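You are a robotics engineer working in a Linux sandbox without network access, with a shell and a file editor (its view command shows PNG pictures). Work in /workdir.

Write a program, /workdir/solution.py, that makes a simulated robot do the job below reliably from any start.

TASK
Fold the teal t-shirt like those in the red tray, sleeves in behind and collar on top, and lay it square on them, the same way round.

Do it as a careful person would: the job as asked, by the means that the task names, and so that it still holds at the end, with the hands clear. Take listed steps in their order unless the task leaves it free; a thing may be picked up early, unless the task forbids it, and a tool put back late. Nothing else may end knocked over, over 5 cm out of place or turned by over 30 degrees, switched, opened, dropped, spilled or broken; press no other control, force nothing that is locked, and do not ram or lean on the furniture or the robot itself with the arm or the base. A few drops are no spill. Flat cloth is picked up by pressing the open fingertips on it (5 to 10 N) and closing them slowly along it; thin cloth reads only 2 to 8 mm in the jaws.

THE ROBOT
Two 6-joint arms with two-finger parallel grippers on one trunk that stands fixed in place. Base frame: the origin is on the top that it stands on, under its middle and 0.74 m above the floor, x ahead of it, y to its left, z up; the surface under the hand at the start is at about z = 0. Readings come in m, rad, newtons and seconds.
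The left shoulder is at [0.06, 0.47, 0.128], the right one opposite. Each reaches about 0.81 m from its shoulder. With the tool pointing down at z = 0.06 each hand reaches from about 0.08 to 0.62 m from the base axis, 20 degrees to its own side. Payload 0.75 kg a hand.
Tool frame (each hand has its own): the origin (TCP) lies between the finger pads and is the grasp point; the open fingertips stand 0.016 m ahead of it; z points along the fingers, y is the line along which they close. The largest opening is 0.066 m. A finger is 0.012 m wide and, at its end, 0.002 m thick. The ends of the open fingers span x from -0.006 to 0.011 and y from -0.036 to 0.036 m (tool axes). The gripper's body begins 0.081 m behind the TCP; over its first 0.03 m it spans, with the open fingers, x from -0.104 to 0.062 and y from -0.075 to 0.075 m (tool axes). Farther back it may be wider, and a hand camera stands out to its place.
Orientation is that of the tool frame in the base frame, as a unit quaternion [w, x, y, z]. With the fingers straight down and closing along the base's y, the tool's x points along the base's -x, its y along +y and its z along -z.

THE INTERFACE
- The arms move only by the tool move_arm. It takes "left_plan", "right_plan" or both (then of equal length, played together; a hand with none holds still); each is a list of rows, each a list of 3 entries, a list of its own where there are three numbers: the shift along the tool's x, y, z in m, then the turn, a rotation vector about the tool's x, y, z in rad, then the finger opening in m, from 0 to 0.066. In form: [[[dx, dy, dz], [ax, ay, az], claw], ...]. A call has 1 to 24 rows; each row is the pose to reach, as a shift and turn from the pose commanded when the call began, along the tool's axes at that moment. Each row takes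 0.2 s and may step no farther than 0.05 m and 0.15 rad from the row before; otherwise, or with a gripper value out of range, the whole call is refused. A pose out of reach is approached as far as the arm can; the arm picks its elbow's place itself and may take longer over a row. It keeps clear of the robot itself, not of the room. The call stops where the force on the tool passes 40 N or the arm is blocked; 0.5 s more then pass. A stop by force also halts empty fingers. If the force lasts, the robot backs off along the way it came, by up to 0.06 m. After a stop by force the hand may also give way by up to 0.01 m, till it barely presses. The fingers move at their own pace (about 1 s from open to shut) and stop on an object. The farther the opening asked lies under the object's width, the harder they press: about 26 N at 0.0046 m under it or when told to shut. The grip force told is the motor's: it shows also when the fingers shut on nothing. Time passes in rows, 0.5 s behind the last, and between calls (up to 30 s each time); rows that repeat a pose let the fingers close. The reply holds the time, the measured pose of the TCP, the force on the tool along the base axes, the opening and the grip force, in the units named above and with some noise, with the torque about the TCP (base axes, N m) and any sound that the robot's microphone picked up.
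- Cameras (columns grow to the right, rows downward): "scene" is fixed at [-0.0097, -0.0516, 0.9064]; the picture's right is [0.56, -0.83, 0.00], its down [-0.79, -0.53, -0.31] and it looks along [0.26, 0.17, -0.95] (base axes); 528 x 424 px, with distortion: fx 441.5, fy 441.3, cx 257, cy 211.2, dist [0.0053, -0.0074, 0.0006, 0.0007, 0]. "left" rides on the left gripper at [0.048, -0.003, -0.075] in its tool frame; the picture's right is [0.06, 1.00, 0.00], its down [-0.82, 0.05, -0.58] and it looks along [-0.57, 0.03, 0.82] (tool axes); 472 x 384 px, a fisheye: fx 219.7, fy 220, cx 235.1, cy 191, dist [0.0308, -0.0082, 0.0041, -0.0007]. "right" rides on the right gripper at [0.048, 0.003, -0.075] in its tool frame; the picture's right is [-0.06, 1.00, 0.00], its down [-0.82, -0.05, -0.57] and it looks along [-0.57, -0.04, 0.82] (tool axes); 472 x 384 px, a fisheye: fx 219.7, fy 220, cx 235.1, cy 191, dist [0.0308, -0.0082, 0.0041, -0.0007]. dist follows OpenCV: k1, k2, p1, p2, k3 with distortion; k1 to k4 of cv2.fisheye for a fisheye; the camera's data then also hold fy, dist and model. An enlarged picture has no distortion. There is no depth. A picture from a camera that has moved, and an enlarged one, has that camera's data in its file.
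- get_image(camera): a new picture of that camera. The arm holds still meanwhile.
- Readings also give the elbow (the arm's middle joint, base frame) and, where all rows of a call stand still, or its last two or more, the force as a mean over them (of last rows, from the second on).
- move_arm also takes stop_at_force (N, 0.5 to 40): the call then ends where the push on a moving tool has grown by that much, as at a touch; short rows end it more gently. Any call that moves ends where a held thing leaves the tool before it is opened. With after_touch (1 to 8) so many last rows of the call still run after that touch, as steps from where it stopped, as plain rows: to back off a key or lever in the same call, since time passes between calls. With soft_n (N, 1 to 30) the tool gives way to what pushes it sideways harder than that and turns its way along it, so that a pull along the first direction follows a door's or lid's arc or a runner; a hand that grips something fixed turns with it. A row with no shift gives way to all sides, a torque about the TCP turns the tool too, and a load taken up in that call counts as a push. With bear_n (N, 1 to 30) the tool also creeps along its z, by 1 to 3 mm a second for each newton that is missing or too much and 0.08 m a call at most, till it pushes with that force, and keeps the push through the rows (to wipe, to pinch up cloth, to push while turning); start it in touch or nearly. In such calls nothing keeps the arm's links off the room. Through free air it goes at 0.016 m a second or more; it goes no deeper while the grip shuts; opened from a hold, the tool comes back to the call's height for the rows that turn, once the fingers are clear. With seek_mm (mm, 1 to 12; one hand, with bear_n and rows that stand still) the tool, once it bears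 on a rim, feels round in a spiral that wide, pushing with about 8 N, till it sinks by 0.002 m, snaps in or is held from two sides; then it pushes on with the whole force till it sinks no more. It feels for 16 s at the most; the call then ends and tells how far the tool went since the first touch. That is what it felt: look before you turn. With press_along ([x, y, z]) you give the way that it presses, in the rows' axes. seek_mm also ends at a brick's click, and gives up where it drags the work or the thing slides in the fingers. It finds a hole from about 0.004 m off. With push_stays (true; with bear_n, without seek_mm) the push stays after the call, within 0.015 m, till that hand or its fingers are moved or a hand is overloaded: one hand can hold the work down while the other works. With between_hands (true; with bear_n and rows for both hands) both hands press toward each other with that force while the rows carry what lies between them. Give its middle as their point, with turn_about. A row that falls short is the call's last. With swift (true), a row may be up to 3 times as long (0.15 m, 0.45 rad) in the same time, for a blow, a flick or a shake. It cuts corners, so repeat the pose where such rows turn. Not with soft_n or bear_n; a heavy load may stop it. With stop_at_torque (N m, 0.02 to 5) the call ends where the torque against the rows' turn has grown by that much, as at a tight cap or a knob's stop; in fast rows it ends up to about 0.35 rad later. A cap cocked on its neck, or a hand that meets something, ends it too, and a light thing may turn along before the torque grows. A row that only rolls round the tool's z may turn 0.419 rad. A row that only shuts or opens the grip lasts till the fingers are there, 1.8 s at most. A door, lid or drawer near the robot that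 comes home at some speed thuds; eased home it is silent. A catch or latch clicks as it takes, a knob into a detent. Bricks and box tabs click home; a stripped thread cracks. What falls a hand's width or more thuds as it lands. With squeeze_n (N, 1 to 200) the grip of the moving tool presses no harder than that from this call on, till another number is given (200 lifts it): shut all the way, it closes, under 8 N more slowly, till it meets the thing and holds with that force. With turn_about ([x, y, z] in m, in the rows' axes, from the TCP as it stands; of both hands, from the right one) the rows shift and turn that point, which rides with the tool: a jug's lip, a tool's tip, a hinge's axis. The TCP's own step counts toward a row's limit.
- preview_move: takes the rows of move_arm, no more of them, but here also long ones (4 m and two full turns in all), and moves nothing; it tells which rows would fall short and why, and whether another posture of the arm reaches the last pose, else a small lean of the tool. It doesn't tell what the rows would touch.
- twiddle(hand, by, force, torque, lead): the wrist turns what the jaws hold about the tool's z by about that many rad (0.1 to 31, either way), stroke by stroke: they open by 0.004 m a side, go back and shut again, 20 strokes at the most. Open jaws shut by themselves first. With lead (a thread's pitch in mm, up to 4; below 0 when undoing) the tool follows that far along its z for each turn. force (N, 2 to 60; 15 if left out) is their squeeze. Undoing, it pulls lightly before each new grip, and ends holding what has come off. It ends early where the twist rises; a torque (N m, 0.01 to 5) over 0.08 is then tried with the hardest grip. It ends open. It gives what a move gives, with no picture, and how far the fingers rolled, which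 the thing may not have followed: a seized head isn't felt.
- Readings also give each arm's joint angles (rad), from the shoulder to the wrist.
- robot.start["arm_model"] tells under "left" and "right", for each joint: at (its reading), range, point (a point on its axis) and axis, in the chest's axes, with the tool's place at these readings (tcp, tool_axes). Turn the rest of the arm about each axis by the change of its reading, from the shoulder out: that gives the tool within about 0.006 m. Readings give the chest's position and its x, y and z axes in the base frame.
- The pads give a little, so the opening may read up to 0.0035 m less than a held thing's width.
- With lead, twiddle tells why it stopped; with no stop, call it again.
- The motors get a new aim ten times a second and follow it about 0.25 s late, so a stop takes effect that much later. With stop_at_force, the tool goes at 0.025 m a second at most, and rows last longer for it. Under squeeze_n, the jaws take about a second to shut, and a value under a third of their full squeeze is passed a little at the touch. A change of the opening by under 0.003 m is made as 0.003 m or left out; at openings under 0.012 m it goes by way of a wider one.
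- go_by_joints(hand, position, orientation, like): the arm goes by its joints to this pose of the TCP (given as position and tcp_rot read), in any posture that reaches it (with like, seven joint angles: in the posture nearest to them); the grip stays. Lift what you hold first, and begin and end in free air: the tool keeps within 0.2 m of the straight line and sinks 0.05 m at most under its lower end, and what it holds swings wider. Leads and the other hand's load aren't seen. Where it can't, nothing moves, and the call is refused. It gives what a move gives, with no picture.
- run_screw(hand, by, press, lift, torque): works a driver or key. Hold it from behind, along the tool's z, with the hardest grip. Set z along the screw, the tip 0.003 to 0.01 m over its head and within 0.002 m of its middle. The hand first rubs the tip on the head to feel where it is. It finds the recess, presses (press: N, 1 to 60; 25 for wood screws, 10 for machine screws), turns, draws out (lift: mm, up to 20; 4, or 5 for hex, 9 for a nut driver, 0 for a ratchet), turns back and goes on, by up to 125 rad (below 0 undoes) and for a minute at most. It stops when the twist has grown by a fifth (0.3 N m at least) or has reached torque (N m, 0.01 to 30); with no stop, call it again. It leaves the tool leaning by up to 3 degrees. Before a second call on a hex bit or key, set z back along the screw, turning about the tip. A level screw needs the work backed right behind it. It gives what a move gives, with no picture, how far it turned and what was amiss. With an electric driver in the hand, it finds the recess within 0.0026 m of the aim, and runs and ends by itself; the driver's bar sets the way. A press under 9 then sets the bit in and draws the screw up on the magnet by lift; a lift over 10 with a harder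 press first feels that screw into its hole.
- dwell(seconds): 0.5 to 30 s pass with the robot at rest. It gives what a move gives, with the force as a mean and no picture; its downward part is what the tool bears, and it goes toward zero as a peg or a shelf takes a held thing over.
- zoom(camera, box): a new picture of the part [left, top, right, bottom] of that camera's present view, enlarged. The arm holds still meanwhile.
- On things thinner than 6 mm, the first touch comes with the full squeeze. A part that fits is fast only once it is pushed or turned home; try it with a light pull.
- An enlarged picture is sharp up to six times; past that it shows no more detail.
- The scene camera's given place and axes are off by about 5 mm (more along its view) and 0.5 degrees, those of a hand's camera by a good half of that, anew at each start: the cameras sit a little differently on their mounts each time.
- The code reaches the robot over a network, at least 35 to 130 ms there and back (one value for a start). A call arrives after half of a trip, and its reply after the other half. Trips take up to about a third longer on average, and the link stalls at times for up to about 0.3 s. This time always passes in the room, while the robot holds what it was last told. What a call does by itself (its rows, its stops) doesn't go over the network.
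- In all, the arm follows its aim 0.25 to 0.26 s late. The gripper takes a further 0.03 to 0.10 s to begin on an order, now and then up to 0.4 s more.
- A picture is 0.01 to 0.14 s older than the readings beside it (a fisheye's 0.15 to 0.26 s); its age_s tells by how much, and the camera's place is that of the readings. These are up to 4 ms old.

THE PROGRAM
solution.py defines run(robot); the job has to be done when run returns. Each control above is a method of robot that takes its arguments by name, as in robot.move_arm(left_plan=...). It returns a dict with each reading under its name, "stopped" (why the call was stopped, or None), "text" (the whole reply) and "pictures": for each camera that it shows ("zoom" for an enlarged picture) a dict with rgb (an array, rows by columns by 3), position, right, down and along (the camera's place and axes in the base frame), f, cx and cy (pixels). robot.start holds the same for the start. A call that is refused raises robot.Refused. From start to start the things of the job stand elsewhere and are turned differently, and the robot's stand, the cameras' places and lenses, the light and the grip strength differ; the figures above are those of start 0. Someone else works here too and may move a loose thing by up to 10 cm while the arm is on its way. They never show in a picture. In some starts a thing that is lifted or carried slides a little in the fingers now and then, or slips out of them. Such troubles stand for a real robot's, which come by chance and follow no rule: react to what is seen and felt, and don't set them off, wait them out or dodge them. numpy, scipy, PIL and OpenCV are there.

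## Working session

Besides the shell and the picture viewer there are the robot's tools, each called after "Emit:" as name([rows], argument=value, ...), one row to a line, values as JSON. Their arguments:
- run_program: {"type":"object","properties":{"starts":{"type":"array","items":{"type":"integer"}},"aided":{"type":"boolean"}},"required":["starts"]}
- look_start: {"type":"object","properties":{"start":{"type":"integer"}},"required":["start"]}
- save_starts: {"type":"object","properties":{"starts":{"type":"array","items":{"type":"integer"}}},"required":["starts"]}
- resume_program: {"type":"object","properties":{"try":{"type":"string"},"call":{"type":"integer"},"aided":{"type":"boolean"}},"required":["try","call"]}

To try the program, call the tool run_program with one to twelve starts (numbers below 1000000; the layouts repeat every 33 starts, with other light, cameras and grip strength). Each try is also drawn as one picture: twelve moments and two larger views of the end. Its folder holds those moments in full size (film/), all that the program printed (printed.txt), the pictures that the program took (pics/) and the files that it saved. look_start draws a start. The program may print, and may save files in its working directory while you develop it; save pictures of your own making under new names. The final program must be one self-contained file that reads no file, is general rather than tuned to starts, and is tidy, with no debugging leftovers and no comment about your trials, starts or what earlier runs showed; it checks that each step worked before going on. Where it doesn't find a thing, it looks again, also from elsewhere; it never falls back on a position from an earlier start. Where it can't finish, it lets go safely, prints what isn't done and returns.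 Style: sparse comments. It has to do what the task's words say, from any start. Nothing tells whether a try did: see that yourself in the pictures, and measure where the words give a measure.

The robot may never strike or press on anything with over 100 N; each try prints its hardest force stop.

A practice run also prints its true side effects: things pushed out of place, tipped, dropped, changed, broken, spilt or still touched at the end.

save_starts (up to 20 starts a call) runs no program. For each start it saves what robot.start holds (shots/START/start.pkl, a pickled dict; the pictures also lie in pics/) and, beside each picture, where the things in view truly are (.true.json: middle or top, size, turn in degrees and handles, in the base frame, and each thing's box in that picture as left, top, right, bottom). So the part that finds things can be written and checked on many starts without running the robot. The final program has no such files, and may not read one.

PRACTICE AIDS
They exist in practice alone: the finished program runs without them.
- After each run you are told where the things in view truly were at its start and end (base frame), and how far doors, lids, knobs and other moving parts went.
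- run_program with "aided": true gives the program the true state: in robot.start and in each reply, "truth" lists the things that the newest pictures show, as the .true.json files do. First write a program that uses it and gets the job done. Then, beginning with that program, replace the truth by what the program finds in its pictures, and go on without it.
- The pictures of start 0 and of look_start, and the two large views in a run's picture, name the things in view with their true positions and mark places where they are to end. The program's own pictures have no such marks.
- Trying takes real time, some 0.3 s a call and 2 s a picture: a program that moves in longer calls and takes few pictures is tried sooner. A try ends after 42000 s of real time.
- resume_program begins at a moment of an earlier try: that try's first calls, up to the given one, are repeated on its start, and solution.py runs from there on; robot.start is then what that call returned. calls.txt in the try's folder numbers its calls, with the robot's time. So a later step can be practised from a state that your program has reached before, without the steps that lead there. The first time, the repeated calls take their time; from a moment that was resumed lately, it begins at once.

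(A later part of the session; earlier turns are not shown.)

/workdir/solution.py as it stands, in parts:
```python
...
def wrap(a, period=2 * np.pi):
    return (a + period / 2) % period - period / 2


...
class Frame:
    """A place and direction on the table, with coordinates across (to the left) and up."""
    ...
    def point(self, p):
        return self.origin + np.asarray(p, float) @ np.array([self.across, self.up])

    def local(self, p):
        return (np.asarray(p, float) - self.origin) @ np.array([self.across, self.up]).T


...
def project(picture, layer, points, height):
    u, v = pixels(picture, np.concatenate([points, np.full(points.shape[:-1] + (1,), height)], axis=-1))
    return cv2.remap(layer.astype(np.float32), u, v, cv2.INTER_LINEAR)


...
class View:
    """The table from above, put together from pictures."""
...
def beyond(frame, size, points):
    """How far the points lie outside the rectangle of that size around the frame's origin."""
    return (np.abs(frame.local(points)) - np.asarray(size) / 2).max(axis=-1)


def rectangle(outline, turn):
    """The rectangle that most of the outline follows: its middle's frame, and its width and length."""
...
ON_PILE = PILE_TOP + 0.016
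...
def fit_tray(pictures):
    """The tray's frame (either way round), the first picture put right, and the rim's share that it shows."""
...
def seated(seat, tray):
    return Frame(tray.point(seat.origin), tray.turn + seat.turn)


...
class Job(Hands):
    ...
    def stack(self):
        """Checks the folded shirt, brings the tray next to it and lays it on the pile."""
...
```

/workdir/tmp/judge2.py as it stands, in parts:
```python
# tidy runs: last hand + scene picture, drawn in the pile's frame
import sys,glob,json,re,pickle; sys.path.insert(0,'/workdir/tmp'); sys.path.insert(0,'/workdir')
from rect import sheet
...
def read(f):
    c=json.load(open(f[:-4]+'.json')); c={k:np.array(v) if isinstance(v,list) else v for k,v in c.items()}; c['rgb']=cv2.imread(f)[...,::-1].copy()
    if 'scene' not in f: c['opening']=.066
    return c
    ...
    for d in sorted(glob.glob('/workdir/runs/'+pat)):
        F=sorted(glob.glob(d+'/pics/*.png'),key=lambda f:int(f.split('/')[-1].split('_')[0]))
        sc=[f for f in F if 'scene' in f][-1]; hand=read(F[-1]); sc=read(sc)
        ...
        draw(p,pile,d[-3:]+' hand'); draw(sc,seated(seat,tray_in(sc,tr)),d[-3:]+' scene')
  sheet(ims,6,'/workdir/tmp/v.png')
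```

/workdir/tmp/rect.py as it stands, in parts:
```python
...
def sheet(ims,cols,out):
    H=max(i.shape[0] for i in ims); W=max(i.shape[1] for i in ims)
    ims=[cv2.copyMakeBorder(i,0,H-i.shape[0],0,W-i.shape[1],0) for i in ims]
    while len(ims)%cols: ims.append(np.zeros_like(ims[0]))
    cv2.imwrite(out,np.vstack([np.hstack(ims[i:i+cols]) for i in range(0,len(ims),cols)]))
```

View /workdir/runs/029_start570/film.png

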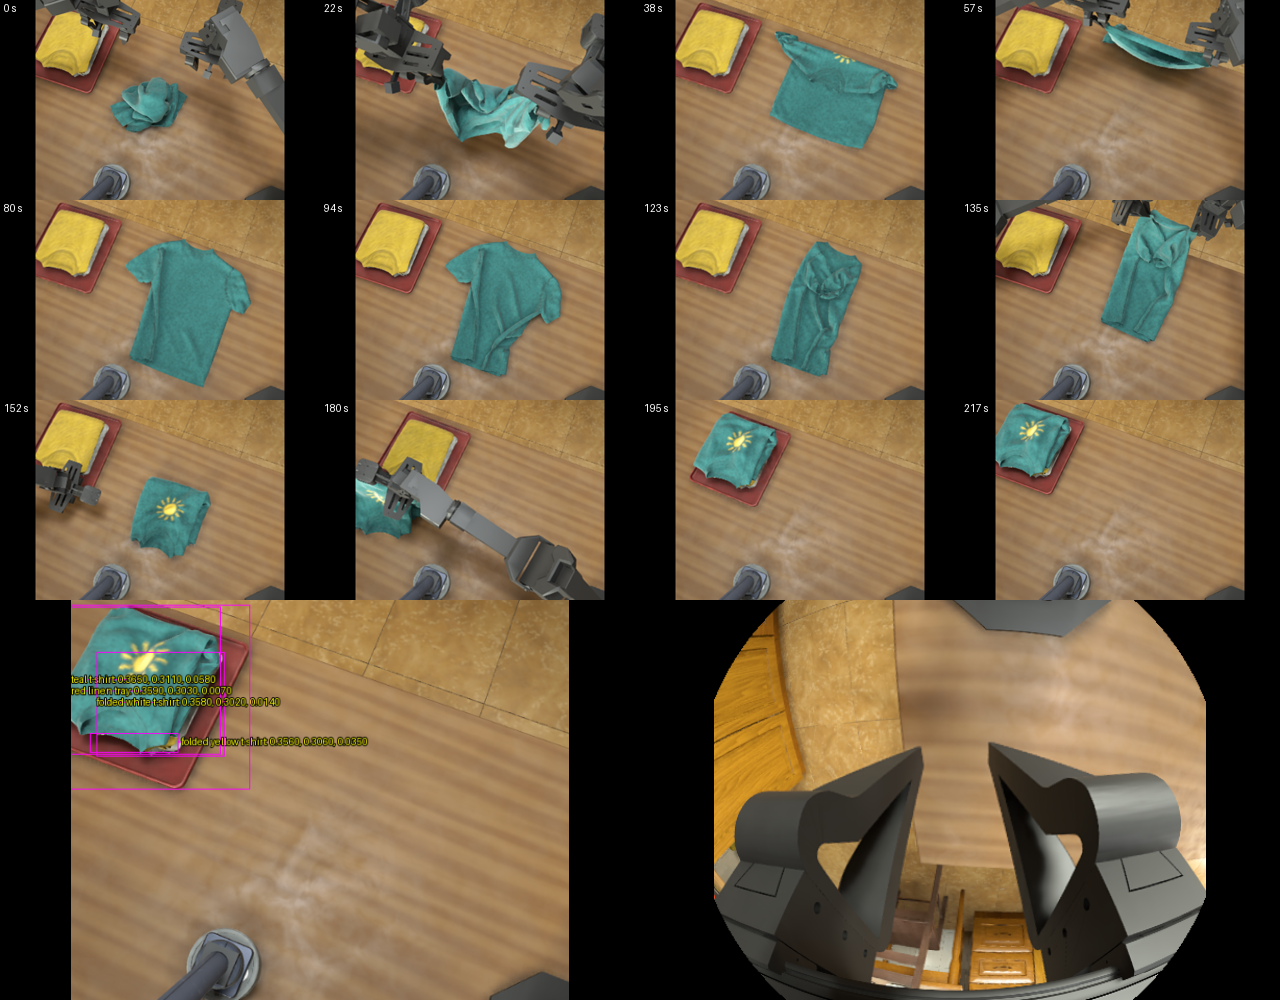

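View /workdir/runs/029_start562/film.png

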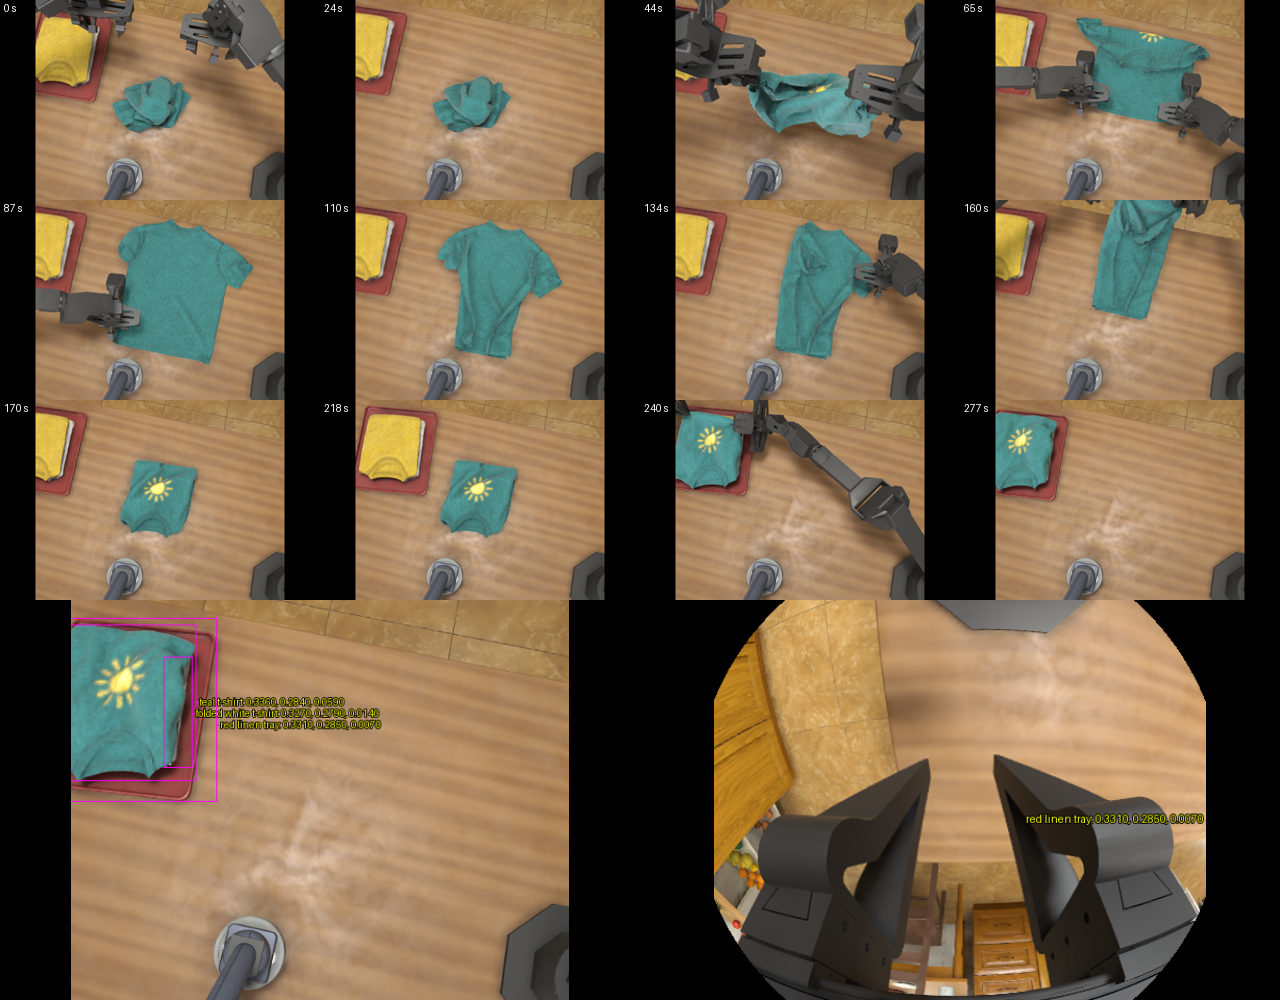

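```bash
cd /workdir && python3 tmp/judge2.py '029_*' && for s in 561 562 570 587 593; do echo == $s; cat runs/029_start$s/printed.txt; done
```

```text
561 share 0.82 centre [ 5. -1.] turn 0.7 size [186. 202.] edges [ -0. -10.  15.   0.] out 15 collar 34 off 24 True
562 share 0.70 centre [-0.  4.] turn -3.7 size [190. 216.] edges [10. -5. 11. 14.] out 19 collar 22 off 25 True
564 share 0.58 centre [ 3. -6.] turn 3.9 size [194. 218.] edges [ 9.  4. 10.  4.] out 13 collar 22 off 19 True
566 share 0.72 centre [-1. -7.] turn 1.3 size [189. 208.] edges [ 5.  2.  4. -5.] out 11 collar 0 off 18 True
570 share 0.70 centre [-9. -0.] turn -2.5 size [197. 211.] edges [17. -4.  3.  1.] out 12 collar 2 off 18 True
573 share 0.58 centre [ 3. -1.] turn -0.1 size [202. 220.] edges [ 7. -1. 13.  5.] out 11 collar 2 off 17 True
576 share 0.71 centre [ 5. -9.] turn 2.6 size [188. 208.] edges [-2.  1.  7. -4.] out 14 collar 16 off 22 True
581 share 0.82 centre [-7.  1.] turn -6.2 size [187. 219.] edges [17.  1.  1.  9.] out 10 collar 22 off 20 True
586 share 0.69 centre [ 2. -1.] turn 0.6 size [187. 213.] edges [ 1. -4.  5. -2.] out 8 collar 2 off 14 True
587 share 0.61 centre [ 8. -6.] turn -2.3 size [194. 209.] edges [-3.  0. 15. -6.] out 9 collar 6 off 17 True
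591 share 0.48 centre [ 0. -8.] turn 0.1 size [190. 221.] edges [ 4.  8.  7. -1.] out 11 collar 2 off 17 True
593 share 0.66 centre [ 7. -6.] turn -1.9 size [197. 201.] edges [  3.  -3.  18. -10.] out 12 collar 8 off 21 True
== 561
Setback: the folded shirt is not smooth
Not as it should be: the shirt does not lie square on the pile
== 562
== 570
== 587
== 593
```

```bash
cd /workdir && cat > tmp/close.py <<'EOF'
import sys,glob; sys.path.insert(0,'/workdir/tmp'); sys.path.insert(0,'/workdir')
from judge2 import *
out=[]
for s in sys.argv[1:]:
    d=glob.glob('/workdir/runs/*_start'+s)[-1]
    F=sorted(glob.glob(d+'/pics/*.png'),key=lambda f:int(f.split('/')[-1].split('_')[0]))
    sc=read([f for f in F if 'scene' in f][-1]); hand=read(F[-1])
    tr,p,share=fit_tray([hand,sc]); right=int(d[-3:])%33 in(0,7,15); tr=Frame(tr.origin,(0 if right else np.pi)+wrap(tr.turn,np.pi))
    seat=Frame((-.002,0),np.radians(1.5)); pile=seated(seat,tr); v=View(p,ON_PILE); sh,size=rectangle(v.outline,pile.turn)
    b=beyond(sh,size,v.outline); k=b.argmax()
    r=.0007; st=np.arange(-.16,.16,r); P=np.stack(np.meshgrid(st,st),-1)
    im=np.dstack([project(p,p['rgb'][...,c],pile.point(P),.058) for c in (2,1,0)]).astype(np.uint8).copy()
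    to=lambda q:tuple(np.round((np.asarray(q)+.16)/r).astype(int).tolist())
    cv2.rectangle(im,to((-.0945,-.1145)),to((.0945,.1145)),(255,255,255),1)
    C=np.array([[-1,-1],[1,-1],[1,1],[-1,1]])*size/2
    cv2.polylines(im,[np.array([to(q) for q in pile.local(sh.point(C))])],True,(255,0,255),1)
    cv2.circle(im,to(pile.local(v.outline)[k]),6,(0,0,255),1)
    cv2.putText(im,'%s out %.0f'%(s,1000*b[k]),(3,16),0,.6,(255,255,255),1); out.append(im)
sheet(out,3,'/workdir/tmp/v.png')
EOF
python3 tmp/close.py 562 570 593 581 564 561; grep -n "def rectangle" -A22 solution.py; grep -n "def beyond" -A8 solution.py
```

```text
457:def rectangle(outline, turn):
458-    """The rectangle that most of the outline follows: its middle's frame, and its width and length."""
459-    span = np.percentile(Frame((0, 0), turn).local(outline), [5, 95], axis=0)
460-    guess = [*Frame((0, 0), turn).point(span.mean(axis=0)), turn, *(span[1] - span[0])]
461-    q = least_squares(lambda q: beyond(Frame(q[:2], q[2]), q[3:], outline), guess, loss="soft_l1",
462-                      f_scale=0.004, x_scale=[0.01, 0.01, 0.05, 0.01, 0.01], max_nfev=40).x
463-    return Frame(q[:2], q[2]), q[3:]
464-
465-
466-# --- Seeing the tray and the pile ---
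467-
468-TRAY, RIM = np.array([0.245, 0.29]), 0.012
469-PILE, PILE_TOP = np.array([0.189, 0.225]), 0.046
470-ON_PILE = PILE_TOP + 0.016
471-
472-
473-def rim_points(picture):
474-    """The tray's outer edge, where the picture shows it against the table."""
475-    red = signs(picture, GRID, RIM, "red")
476-    shape = largest(grown(opened(red > 0.05, 2), 45)) & (red > 0.05)
477-    if shape.sum() < 100:
478-        return np.zeros((0, 2))
479-    hull = cv2.convexHull(np.argwhere(shape)[:, ::-1].astype(np.int32))
452:def beyond(frame, size, points):
453-    """How far the points lie outside the rectangle of that size around the frame's origin."""
454-    return (np.abs(frame.local(points)) - np.asarray(size) / 2).max(axis=-1)
455-
456-
457-def rectangle(outline, turn):
458-    """The rectangle that most of the outline follows: its middle's frame, and its width and length."""
459-    span = np.percentile(Frame((0, 0), turn).local(outline), [5, 95], axis=0)
460-    guess = [*Frame((0, 0), turn).point(span.mean(axis=0)), turn, *(span[1] - span[0])]
```

View /workdir/tmp/v.png

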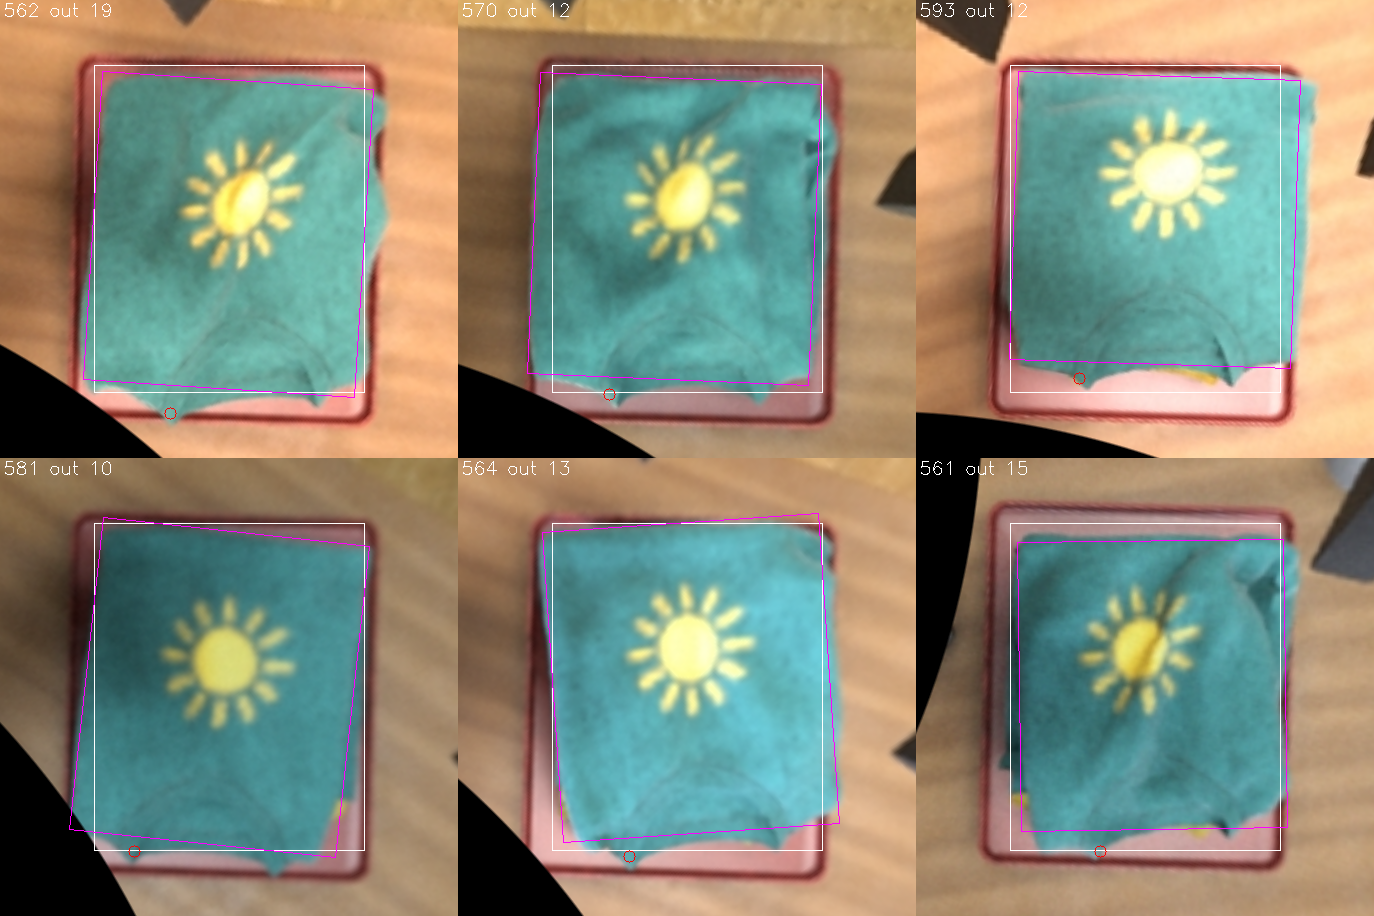

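```bash
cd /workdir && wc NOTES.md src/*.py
```

```text
   36   956  5746 NOTES.md
  144   506  7952 src/base0.py
   19   123  1706 src/dev.py
  184  1065  9132 src/hands.py
  469  2967 26099 src/job.py
  185   903  8064 src/motion.py
  134   821  6835 src/tray.py
  274  1512 12822 src/vision.py
 1445  8853 78356 total
```

```bash
cd /workdir && sed -n 640,1226p solution.py
```

```text
                stretched = np.linalg.norm(self.aim[hand][:2] - SHOULDER[hand][:2]) > 0.6
                ways[hand] = [(self.rise(hand, 0.13)[0], upright(yaw_of(self.rot[hand])) if stretched else None, None),
                              (PARK[hand], upright(0), None)]
        if ways and self.move(ways):
            # Rows add up from the last command, so one that fell short would leave a lasting error.
            for hand in ways:
                self.reset(hand, PARK[hand], upright(0))

    def peer(self, spot, height=0.3):
        """A picture from the nearer hand's camera, looking down on spot past the fingers."""
        hand = nearer(spot)
        self.park([other for other in HANDS if other != hand])
        yaw = heading(hand, spot)
        place = at(spot - 0.01 * along(yaw), height)
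        rot = reaching(hand, place, upright(yaw))
        place[:2] -= height * rot[:2, 2] / -rot[2, 2] * 0.6
        self.move({hand: [self.rise(hand, 0.15), (place, upright(yaw), 0.066)]})
        return self.picture(hand)

    def survey(self, height):
        """The whole shirt from above; the hands' cameras add what the scene camera doesn't show."""
        self.park()
        view, lookouts = View(self.picture("scene"), height), list(LOOKOUTS)
        while view.area < 0.003:
            if not lookouts:
                raise Setback("the teal shirt was not found")
            view = View(self.peer(lookouts.pop(0)), height)
        for _ in range(3):
            if len(view.cut) < 8:
                break
            spot = nearest(view.cut, view.cut.mean(axis=0))
            view.add(self.peer(spot + 0.03 * unit(spot - view.cloth.mean(axis=0))))
        return view

    def pinch(self, view, spots, opening, floor=0.0, clear=0.08, lean=0.0, tilt=(0, 0, 0)):
        """Pinches the cloth at each hand's (spot, closing line); gives how far the hands saw the spots shifted."""
        rots = {hand: pinch_pose(hand, *spots[hand], lean, tilt) for hand in spots}
        if any(rot is None for rot in rots.values()):
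            raise Missed("the cloth is out of reach")
        self.park([hand for hand in HANDS if hand not in spots])
        tips = {hand: spots[hand][0] for hand in spots}

        def tcp(hand, height):
            return at(tips[hand], floor + height) - rots[hand] @ TIP

        def press(hands):
            give = {hand: min(0.008, 10 / stiffness(hand, tips[hand])) for hand in hands}
            self.move({hand: [(tcp(hand, 0.012), None, None), (tcp(hand, 0.003 - give[hand]), None, None)]
                       for hand in hands}, step=0.015)
            eased = {}
            for hand in hands:
                held, force = self.place(hand)[2] - self.aim[hand][2], np.linalg.norm(self.force(hand))
                excess = held - give[hand]
                if force > 25 and held > 0:
                    eased[hand] = held * (1 - 13 / force)
                elif excess > 8 / stiffness(hand, tips[hand]) or excess < -0.0015 and force < 20:
                    eased[hand] = excess - 0.001
            if eased:
                self.move({hand: [(self.aim[hand] + [0, 0, rise], None, None)] for hand, rise in eased.items()})
            before = {hand: self.place(hand) for hand in hands}
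            self.grip(hands, 0.0)
            return {hand: (self.place(hand) - before[hand]) @ rots[hand][:, 1] for hand in hands}

        if not self.move({hand: [self.rise(hand, floor + clear + 0.02), (tcp(hand, clear), rots[hand], opening),
                                 (tcp(hand, 0.022 + 2 * (view.height - floor)), None, None)] for hand in spots}):
            raise Missed("an arm was stopped on its way to the cloth")
        shifts = {hand: shift_to_match(view.sign, self.picture(hand), tips[hand], view.height, 0.022, 0.036)
                  for hand in spots}
        self.doubted = not self.doubted and any(shift is None for shift in shifts.values())
        if self.doubted:
            raise Missed("the cloth is not where it was seen")
        for hand in spots:
            shifts[hand] = np.zeros(2) if shifts[hand] is None else shifts[hand]
            # The soft joints trail sideways as they did on the way, and give outward under the press.
            out, lag = along(heading(hand, tips[hand])), (self.place(hand) - self.aim[hand])[:2]
            tips[hand] = tips[hand] + shifts[hand] - 0.6 * (lag - out * (lag @ out)) - 0.004 * out
        drifts = press(spots)
        empty = [hand for hand in spots if not self.holding([hand])]
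        if empty:
            # A shutting hand drifts toward the finger that bears, so the other one is set lower.
            rots.update({hand: rots[hand] @ spin([np.clip(-12 * drifts[hand], -0.1, 0.1), 0, 0]) for hand in empty})
            self.move({hand: [(tcp(hand, 0.045), rots[hand], None)] for hand in empty})
            self.grip(empty, min(opening + 0.008, 0.066))
            for hand in empty:
                around = view.cloth - spots[hand][0]
                tips[hand] = tips[hand] + 0.008 * unit(around[np.linalg.norm(around, axis=1) < 0.035].sum(axis=0))
            press(empty)
        if not self.holding(spots):
            raise Missed("the fingers shut on nothing")
        return np.mean(list(shifts.values()), axis=0)

    def holding(self, hands):
        return all(self.width(hand) > 0.0008 and self.reading[hand + "_grip_force"] > 4 for hand in hands)

    def tip(self, hand):
        return self.aim[hand] + self.rot[hand] @ TIP

    def reached(self, hand):
        return (self.place(hand) + self.facing(hand) @ TIP)[:2]

    def span(self):
        return self.reached("left") - self.reached("right")

    def gap(self):
        return np.linalg.norm(self.span())

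    def carry(self, ways, step=0.047):
        """Moves the fingertips through (place, orientation); tells whether they got there with the cloth."""
        rows = {}
        for hand, way in ways.items():
            rot, rows[hand] = self.rot[hand], []
            for place, turn in way:
                rot = rot if turn is None else turn
                rows[hand].append((place - reaching(hand, place - rot @ TIP, rot) @ TIP, rot, None))
        return self.move(rows, step) and self.holding(ways)

    def grasp_line(self):
        """The direction in which the two hands' line faces, and each hand's yaw against it."""
        facing = angle(self.tip("left") - self.tip("right")) - np.pi / 2
        return wrap(facing), {hand: yaw_of(self.rot[hand]) - facing for hand in HANDS}

    def tow(self, gap, yaws, way, lean=0.0, step=0.047):
        """Carries the cloth with the hands a gap apart through (middle, height, facing, tilt)."""
        ways = {hand: [] for hand in HANDS}
        for hand in HANDS:
            ahead = heading(hand, self.aim[hand])
            yaw = ahead + wrap(self.grasp_line()[0] + yaws[hand] - ahead) - self.grasp_line()[0]
            for middle, height, facing, tilt in way:
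                across = along(facing + np.pi / 2)
                place = middle + SIDE[hand] * gap / 2 * across
                ahead = heading(hand, place)
                rot = upright(np.clip(facing + yaw, ahead - 2.3, ahead + 2.3), lean)
                ways[hand].append((at(place, height), spin(tilt * at(across, 0)) @ rot))
        if not self.carry(ways, step):
            raise Setback("the cloth slipped or an arm was stopped")

    def release(self, hands, opening=0.024, back=0.04, lift=0.0):
        """Opens the fingers and draws them out of the cloth."""
        self.grip(hands, opening)
        self.move({hand: [(self.aim[hand] + [0, 0, lift] - back * self.rot[hand][:, 2], None, None)]
                   for hand in hands}, step=0.025)


# --- The job ---

# How far the side folds lie from the shirt's middle, and how much a held edge is stretched.
FOLD, TAUT = 0.083, 0.006
RIM_GRIP, RIM_LEAN, FOOT = np.array([0.08, 0.144]), 0.2, 0.132
AHEAD = {"left": 0.0, "right": 0.0}
INWARD, INWARD_LEAN = {"left": -np.pi / 2, "right": np.pi / 2}, 0.42
# Seconds after which small flaws are let be, and after which no new beginning is made.
PATIENCE, LAST_START = 720, 1250


def by_side(first, second, leftward=(0, 1)):
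    """Deals two things, each beginning with a place, to the left and the right hand."""
    return dict(zip(HANDS, sorted((first, second), key=lambda thing: -thing[0] @ leftward)))


def arc(start, end, rise, low):
    return [(at(start + (end - start) * (1 - np.cos(t)) / 2, low * t / np.pi + rise * np.sin(t)), None)
            for t in np.linspace(0, np.pi, 9)[1:]]


def over(frame, *way, slant=0.0):
    """A way for both hands along the frame's middle line, from (up, height) or (up, height, tilt)."""
    return [(frame.point((0, up)), height, wrap(frame.turn, np.pi) + slant, sum(tilt)) for up, height, *tilt in way]


def side_edge(view, frame, side, up):
    return side * frame.local(view.edge(frame.point((0, up)), side * frame.across))[0]


def midway(view, frame, ups):
    return np.mean([view.edge(frame.point((0, up)), side * frame.across) for up in ups for side in (1, -1)], axis=0)


def middle_line(view, low, high):
    """The frame at the hem that runs through both places on the cloth."""
    line = Frame(low, angle(high - low))
    hem = [line.local(view.edge(line.point((across, 0)), -line.up))[1] for across in np.arange(-2, 3) * 0.02]
    return Frame(line.point((0, np.median(hem))), line.turn)


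def find_neck(view, frame):
    found = least_squares(lambda q: np.r_[sample(view.depth, frame.point(COLLAR + q)), 0.3 * q], [0.0, 0.0],
                          loss="soft_l1", f_scale=0.003, x_scale=0.01)
    return frame.point(found.x + [0, LENGTH])


def loose_hem(view, frame, side):
    """How far up to take this side of the hem; None if it is turned in."""
    return next((up for up in (0.06, 0.03) if side_edge(view, frame, side, up) > FOLD + 0.025), None)


def loose_sleeve(view, frame, side):
    """How far up to take this sleeve, or what else still stands out on its side; None if all is turned in."""
    points = frame.local(view.cloth) * [side, 1]
    points = points[(points[:, 1] > 0.1) & (points[:, 1] < 0.39)]
    widest = points[:, 0].max()
    if widest > HALF:
        return np.clip(points[points[:, 0] > widest - 0.03, 1].mean() - 0.02, 0.255, 0.3)
    return min(points[points[:, 0] > widest - 0.01, 1].mean(), 0.36) if widest > FOLD + 0.036 else None


def near_foot(frame):
    return np.linalg.norm(frame.origin - SHOULDER[nearer(frame.origin)][:2]) < 0.31


def cleared(frame, margin=0.0):
    """The tray's frame, shifted as far as is needed to clear the nearer arm's foot."""
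    foot = SHOULDER[nearer(frame.origin)][:2]
    gap = frame.point(np.clip(frame.local(foot), -TRAY / 2, TRAY / 2)) - foot
    return Frame(frame.origin + unit(gap) * max(FOOT + margin - np.linalg.norm(gap), 0), frame.turn)


class Job(Hands):
    tray = tray_picture = home = lay = None
    seat, side, misses = Frame((0, 0), 0), 1, 0

    def in_time(self):
        return self.reading["time_s"] < LAST_START

    def expect(self, fine, complaint):
        """Begins again over a flaw while there is time for that."""
        if not fine:
            if self.reading["time_s"] < PATIENCE:
                raise Setback(complaint)
            print("Not as it should be:", complaint)

    def find_tray(self):
        """Finds the tray anew, with its frame pointing to the pile's collars."""
        self.park()
        scene, spots = self.picture("scene"), list(LOOKOUTS)
        rim = rim_points(scene)
        if self.tray is not None:
            spots.insert(0, self.tray.origin)
        elif len(rim) > 60:
            spots.insert(0, np.array(cv2.minAreaRect(rim.astype(np.float32))[0]))
        for spot in spots:
            for _ in range(2):
                frame, picture, share = fit_tray([self.peer(spot, 0.35), scene])
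                if frame is None:
                    break
                if share > (0.17 if self.tray and np.linalg.norm(frame.origin - spot) < 0.06 else 0.5):
                    ends = [frame, Frame(frame.origin, frame.turn + np.pi)]
                    self.tray = max(ends, key=lambda end: neckline(picture, end, PILE_TOP)
                                    if self.tray is None else end.up @ self.tray.up)
                    self.tray_picture, self.seat = picture, seat_in(picture, self.tray) or self.seat
                    return
                spot = frame.origin
        raise Setback("the red tray was not found")

    def stroke(self, place, turn, choice):
        """Takes the tray by its rim, slides its middle to place and turns it; tells whether it got there."""
        tray, hand = self.tray, nearer(self.tray.origin)
        goal, way = Frame(place, tray.turn + turn), tray.local(place) + [turn * RIM_GRIP[1], 0]

        def awkward(p):
            room = min(np.linalg.norm(frame.point(p) - SHOULDER[hand][:2]) for frame in (tray, goal))
            return abs(p[0] * (way[1] + abs(way[0]) / 2) - p[1] * way[0]) + 3 * max(0.215 - room, 0)

        spot = sorted(RIM_GRIP * [[1, 1], [-1, 1]], key=awkward)[choice]
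        # The hand leans outward, which keeps the back of its inner finger off the pile.
        rot = pinch_pose(hand, tray.point(spot), tray.up, tilt=RIM_LEAN * at(tray.across, 0))
        if rot is None:
            return False
        swing = wrap(heading(hand, goal.point(spot)) - heading(hand, tray.point(spot)))
        if abs(roll(hand, tray.point(spot), rot) + turn - swing) > 2.5:
            rot = rot @ spin([0, 0, np.pi])

        def pose(share, height, claw=None):
            frame = Frame(tray.origin + share * (place - tray.origin), tray.turn + share * turn)
            frame = cleared(frame, 0.03 * np.sin(np.pi * share)) if 0 < share < 1 else frame
            turned_rot = spin([0, 0, share * turn]) @ rot
            return at(frame.point(spot + [0, RIM_LEAN * height]), height) - turned_rot @ TIP, turned_rot, claw

        self.park([other for other in HANDS if other != hand])
        for lead, height, trust in (([self.rise(hand, 0.13), pose(0, 0.14, 0.028)], 0.1, 0.6), ([], 0.05, 0.7)):
            if not self.move({hand: lead + [pose(0, height)]}):
                return False
            rim = tray.local(rim_points(self.picture(hand))) - [spot[0], TRAY[1] / 2]
            rim = rim[(np.abs(rim) < 0.04).all(axis=1), 1]
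            if len(rim) < 12:
                return False
            spot[1] = RIM_GRIP[1] + trust * np.median(rim)
        self.home = self.home or tray
        for _ in range(3):
            self.move({hand: [pose(0, 0.03), pose(0, 0.002)]}, step=0.02)
            if self.tip(hand)[2] > 0.015:
                break
            landed = self.place(hand)
            self.move({hand: [(landed + [0, 0, 0.001], None, None)]})
            self.grip([hand], 0.0, 200)
            if self.holding([hand]):
                care = {"stop_at_force": 20} if near_foot(tray) or near_foot(goal) else {}
                if self.move({hand: [pose(i / 6, 0.006) for i in range(7)]}, 0.025, **care):
< truncated lines 298-331 >
...4 * away, self.home.turn), 0.022)
            self.inspect(0.032)

    def string_out(self, hand):
        """Lays what hangs from one hand down in a line toward the robot."""
        y = self.lay.origin[1] + SIDE[hand] * 0.03
        here, rot = self.tip(hand), upright(heading(hand, (0.3, y)))
        self.carry({hand: [(at(here, max(here[2], 0.38)), None)] + [
            (np.array([x, y, z]), rot) for x, z in ((0.46, 0.44), (0.43, 0.33), (0.3, 0.15), (0.17, 0.015))]})
        self.release([hand], 0.04)

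    def let_go(self):
        """Sets down what is still held and clears the hands."""
        shut = [hand for hand in HANDS if self.claw[hand] == 0]
        bearer = [hand for hand in shut if self.holding([hand]) and self.tip(hand)[2] > 0.1
                  and hand not in self.astray][:1]
        others = [hand for hand in shut if hand not in bearer]
        if others:
            self.release(others, 0.04)
        self.park([hand for hand in HANDS if hand not in bearer])
        for hand in bearer:
            self.string_out(hand)

    def draw_out(self):
        """Lifts the shirt with one hand from wherever it lies, on the table or on the pile, and strings it out."""
        view = self.survey(0.008)
        raised = beyond(self.tray, TRAY, view.cloth.mean(axis=0)) < 0
        if raised:
            view = self.survey(ON_PILE)
        room = -beyond(self.tray, PILE, GRID) if raised else beyond(self.tray, TRAY, GRID)
        spots = GRID[(view.depth > 0.02) & (room > 0.03) & (beyond(Frame((0.32, 0), 0), (0.8, 0.36), GRID) < 0)]
        if not len(spots):
            raise Setback("the shirt lies out of reach")
        spot = spots[np.argmax(np.linalg.norm(spots - view.cloth.mean(axis=0), axis=1))]
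        hand = nearer(spot)
        self.pinch(view, {hand: (spot, along(heading(hand, spot) + np.pi / 2))}, 0.04, PILE_TOP * raised, 0.13)
        self.string_out(hand)

    def take_ends(self, view, ends, leftward=(0, 1)):
        """Pinches two ends of the shirt; after a miss, the hands come straight from their shoulders."""
        spots = {}
        for hand, (end,) in by_side(*zip(ends), leftward).items():
            inward = unit(view.cloth[np.linalg.norm(view.cloth - end, axis=1) < 0.04].mean(axis=0) - end)
            yaw = heading(hand, end) if self.misses else angle(inward)
            spots[hand] = end + 0.024 * inward, along(yaw + np.pi / 2)
        if beyond(self.tray, TRAY, np.array([spot for spot, _ in spots.values()])).min() < 0.01:
            raise Missed("the cloth lies on the tray")
        self.pinch(view, spots, 0.04, clear=0.13, lean=0.3 if self.misses else 0.15)

    def spread(self, view, ends, leftward=(0, 1)):
        """Lifts the shirt by two ends, draws it taut and lays it away from the robot."""
        self.take_ends(view, ends, leftward)
        gap, facing = min(self.gap(), 0.44), self.grasp_line()[0]
        swing = [(self.lay.point((0, 0.22)), 0.16, facing / 2, 0)] if abs(facing) > 1 else []
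        self.tow(gap, AHEAD, swing + over(self.lay, (0.18, 0.2), (0.09, 0.4)))
        while gap < 0.425:
            gap += 0.04 if gap < 0.37 else 0.02
            self.tow(gap, AHEAD, over(self.lay, (0.09, 0.4)))
            if np.linalg.norm(self.aim["left"] - self.aim["right"]) \
                    - np.linalg.norm(self.place("left") - self.place("right")) > 0.019:
                break
        self.tow(gap - 0.015, AHEAD, over(self.lay, (0.085, 0.35), (0.12, 0.28), (0.2, 0.18), (0.375, 0.014)))
        self.release(HANDS, 0.04)

    def turn_sideways(self, view, frame):
        """Lays the shirt crosswise by its sleeves, so that each hand can take the other's; gives their places."""
        self.take_ends(view, find_sleeves(view, frame))
        way = [(np.array([0.33, -self.side * y]), height, self.side * turn * np.pi / 2, 0) for y, height, turn in (
            (0.085, 0.2, 0), (0.13, 0.38, 0.5), (0.2, 0.38, 1), (0.18, 0.27, 1), (0.11, 0.15, 1), (-0.02, 0.014, 1))]
        self.tow(0.31, AHEAD, way)
        self.release(HANDS, 0.04)
        return [way[-1][0] + [x, self.side * 0.03] for x in (-0.2, 0.2)]

    def lay_by_hem(self, view, frame):
        """Hangs the shirt by the corners of its hem and lays it down toward the robot."""
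        outline, spots = frame.local(view.outline), []
        for side in (1, -1):
            corner = outline[np.argmax(outline @ [side, -1])]
            up = frame.local(view.edge(frame.point((corner[0] - side * 0.02, 0.05)), -frame.up))[1] + 0.008
            spots.append((frame.point((side * (side_edge(view, frame, side, up + 0.02) - 0.01), up)), frame.across))
        self.pinch(view, by_side(*spots), 0.032, lean=-0.3 if frame.origin[0] < 0.12 else 0)
        gap, (facing, yaws) = min(2 * HALF - 0.034, self.gap() + 0.03), self.grasp_line()
        way = [(frame.point((0, 0.14)), 0.2, facing, 0)] + over(
            self.lay, (0.32, 0.475), (0.45, 0.445), (0.41, 0.345), (0.25, 0.155),
            (0.09, 0.035, 0.15), (0.008, 0.008, 0.3))
        self.tow(gap, yaws, way)
        self.release(HANDS)

    def flatten(self):
        """Brings the shirt flat and face down with its hem toward the robot; gives the view and its frame."""
        done, self.misses = ["heaped"], 0
        while self.in_time():
            view = self.survey(0.008 if done[-1] == "heaped" else 0.004)
            frame, share = find_hem(view)
            whole = fit(view, frame, np.r_[HEM_PART, TOP_PART]) if share > 0.78 else None
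            flat = whole and np.percentile(misfit(view, whole, TOP_PART), 70) < 0.012 and whole.up @ self.lay.up > 0.95
            plain = whole and frame.up @ self.lay.up > 0.9 or share > 0.9
            bottom = bottom_edge(view, self.lay) if done[-1] == "spread" and not plain else None
            try:
                if self.misses == 3:
                    self.draw_out()
                    done.append("heaped")
                elif done[-1] == "sideways":
                    self.spread(view, [nearest(view.outline, sleeve) for sleeve in sleeves], (self.side, 0))
                    done.append("spread")
                elif flat and view.face_up():
                    sleeves = self.turn_sideways(view, whole)
                    done.append("sideways")
                elif flat and np.linalg.norm(whole.origin - self.lay.origin) < 0.04 and abs(wrap(whole.turn)) < 0.12:
                    return view, whole
                elif (bottom or whole) and done[-2:] != ["laid"] * 2:
                    self.lay_by_hem(view, bottom or frame)
                    done.append("laid")
                else:
                    self.spread(view, find_sleeves(view, self.lay) if done[-1] == "laid"
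                                else find_corners(view, self.lay) if done[-1] == "spread" else find_ends(view))
                    done.append("spread")
                self.misses = 0
            except Missed:
                self.misses = (self.misses + 1) % 4
                self.let_go()
        raise Setback("the shirt could not be laid flat")

    def turn_in(self, view, frame, side, up):
        """Takes the side's edge at that height and turns it over the fold line."""
        hand, edge = HANDS[::side][0], side_edge(view, frame, side, up)
        bite, short, slant = (0.03, 0.014, 0.01) if up > 0.2 else (0.024, 0.016, 0.0)
        start = frame.point((side * (edge - bite / 2 + 0.004), up))
        end = frame.point((side * (2 * FOLD - edge + short), up + slant))
        shift = self.pinch(view, {hand: (start, frame.across)}, bite + 0.008)
        self.carry({hand: arc(self.tip(hand)[:2], end + shift, 0.33 * np.linalg.norm(end - start), 0.016)}, step=0.035)
        self.release([hand], 0.02)

    def fold_down(self, view, strip):
        """Lifts the shoulders, which draws the strip out, and lays them just beyond the hem."""
        across = np.clip(min(side_edge(view, strip, side, 0.38) for side in (1, -1)) - 0.014, 0.058, 0.075)
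        tops = [strip.local(view.edge(strip.point((side * across, 0.35)), strip.up))[1] for side in (1, -1)]
        top, slant = np.mean(tops) - 0.012, np.clip((tops[0] - tops[1]) / 2, -0.008, 0.008)
        spots = [(strip.point((side * across, top + side * slant)), strip.up) for side in (1, -1)]
        shift = self.pinch(view, by_side(*spots), 0.044, lean=INWARD_LEAN, tilt=0.06 * at(strip.across, 0))
        gap, line = max(self.gap(), 2 * across) + TAUT, Frame(strip.origin + shift, strip.turn)
        self.tow(gap, INWARD, over(line, (top + 0.005, 0.05, 0.06), (top + 0.02, 0.19)), INWARD_LEAN, 0.035)
        lifted, panel = View(self.picture("scene"), 0.006), Frame(strip.point((0, 0.115)), strip.turn)
        if not np.any(beyond(Frame(strip.point((0, 0.17)), strip.turn), (0.24, 0.16), lifted.cut) < 0):
            hem = strip.local(lifted.edge(strip.point((0, 0.22)), -strip.up))[1]
            if abs(hem - 0.12) > 0.06:
                raise Setback("the strip did not follow its shoulders")
            panel = middle_line(lifted, midway(lifted, strip, (hem + 0.025, hem + 0.05)),
                                midway(lifted, strip, (hem + 0.12, hem + 0.15)))
        line = Frame(panel.point((0, -0.03)) + shift, panel.turn)
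        self.tow(gap, INWARD, over(line, (0.23, 0.19), (0.12, 0.145), (0.035, 0.075, -0.3), (0, 0.028, -0.3)),
                 INWARD_LEAN, 0.04)
        self.release(HANDS, 0.03)

    def fold(self, view, frame):
        """Turns in the corners of the hem, then the sleeves, and folds the strip in half."""
        for _ in range(8):
            if sample(view.depth, frame.point([(0, 0.06), (0, 0.2), (0, 0.37)])).min() < 0.025:
                raise Setback("the shirt no longer lies straight")
            pulls = {side: loose_hem(view, frame, side) for side in (1, -1)}
            if not any(pulls.values()):
                frame = middle_line(view, midway(view, frame, (0.03, 0.06, 0.09)), find_neck(view, frame))
                pulls = {side: loose_sleeve(view, frame, side) for side in (1, -1)}
            try:
                if not any(pulls.values()):
                    halves = [side_edge(view, frame, side, up)
                              for side in (1, -1) for up in np.arange(0.03, 0.37, 0.03)]
                    self.expect(min(halves) > FOLD - 0.026, "a side is turned in too far")
                    return self.fold_down(view, frame)
                for side, up in pulls.items():
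                    if up:
                        self.turn_in(view, frame, side, up)
                view = self.survey(0.006)
            except Missed:
                self.let_go()
                old, view = view, self.survey(0.006)
                moved = view.cloth.mean(axis=0) - old.cloth.mean(axis=0)
                frame = follow(old, frame, view, Frame(frame.origin + moved, frame.turn))[0]
        raise Setback("the sides would not stay turned in")

    def draw_onto_pile(self, view):
        """Draws the bundle onto the pile by its fold; its open end trails all the way, which keeps it shut."""
        bundle, (_, length) = rectangle(view.outline, self.lay.turn)
        spots = [(view.edge(bundle.point((across, 0)), bundle.up) - 0.008 * bundle.up, bundle.up)
                 for across in (0.068, -0.068)]
        shift = self.pinch(view, by_side(*spots), 0.04, lean=INWARD_LEAN)
        gap, pile = max(self.gap(), 0.136) + TAUT, seated(self.seat, tray_in(view.pictures[0], self.tray))
        line = Frame(pile.origin + shift * [0.7, 0.15], pile.turn)
        # The hands keep part of their slant to the bundle, so that its sides come square to the pile.
        slant = 0.6 * np.clip(wrap(angle(self.span()) - angle(bundle.across)), -0.12, 0.12)
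        self.tow(gap, INWARD, over(bundle, (length / 2 - 0.03, 0.07), (length / 2 - 0.125, 0.125), slant=slant)
                 + over(Frame(line.origin + [0, self.side * 0.03], line.turn), (0.17, 0.14), slant=slant),
                 INWARD_LEAN, 0.035)
        self.tow(gap, INWARD, over(line, (0.08, 0.185), (0.02, 0.17), (-0.045, 0.095), slant=slant), INWARD_LEAN, 0.03)
        for to_go, up, height in ((0.056, -0.086, 0.039), (0.015, -0.102, 0.031)):
            guess = Frame(pile.point((0, to_go)), pile.turn + np.pi)
            now, share = follow(view, bundle, View(self.picture("scene"), ON_PILE), guess)
            trust = np.clip((share - 0.12) / 0.18, 0, 1) * (np.linalg.norm(now.origin - guess.origin) < 0.06)
            line = Frame(line.point((-trust * np.clip(pile.local(now.origin)[0], -0.03, 0.03), 0)), line.turn)
            self.tow(gap, INWARD, over(line, (up, PILE_TOP + height), slant=slant), INWARD_LEAN, 0.02)
        self.release(HANDS, 0.03, back=0.005, lift=0.07)

    def stack(self):
        """Checks the folded shirt, brings the tray next to it and lays it on the pile."""
        view = self.survey(0.012)
        bundle, size = rectangle(view.outline, self.lay.turn)
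        stray = beyond(bundle, size, view.outline)
        self.expect(np.abs(size + 0.003 - PILE).max() < 0.023 and stray.max() < 0.02 and stray.std() < 0.01,
                    "the folded shirt is not square")
        self.expect(rumples(view, bundle.point((0, -size[1] / 2))) < 0.0015, "the folded shirt is not smooth")
        self.expect(view.face_up(), "the folded shirt's front is not on top")
        self.find_tray()
        self.slide_tray(Frame((0.36, self.side * ((self.side * view.outline[:, 1]).max() + 0.165)), np.pi), 0.025)
        for _ in range(3):
            try:
                view = self.survey(0.012)
                return self.draw_onto_pile(view)
            except Missed:
                self.let_go()
        raise Setback("the folded shirt could not be picked up")

    def inspect(self, limit):
        off = misplacement(self.tray_picture, self.tray, self.seat)
        self.expect(off < limit, "the shirt does not lie square on the pile")

    def fold_and_stack(self):
        self.find_tray()
        self.side = SIDE[nearer(self.tray.origin)]
        self.lay = Frame((0.08, -self.side * 0.085), 0)
        for attempt in range(6):
            try:
                if attempt:
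                    self.find_tray()
                    if np.mean(beyond(self.tray, TRAY, self.survey(0.008).cloth) < 0) > 0.05:
                        self.draw_out()
                self.make_room()
                self.fold(*self.flatten())
                self.stack()
                self.find_tray()
                return self.inspect(0.027)
            except Setback as setback:
                print("Setback:", setback)
                self.let_go()
                if not self.in_time():
                    break
        raise Setback("the shirt is not folded and stacked")


def run(robot):
    job = Job(robot)
    for step in (job.fold_and_stack, job.put_tray_back):
        try:
            step()
        except (Setback, robot.Refused, ValueError, cv2.error) as trouble:
            print("Not done:", trouble)
            job.let_go()
    job.park()
```

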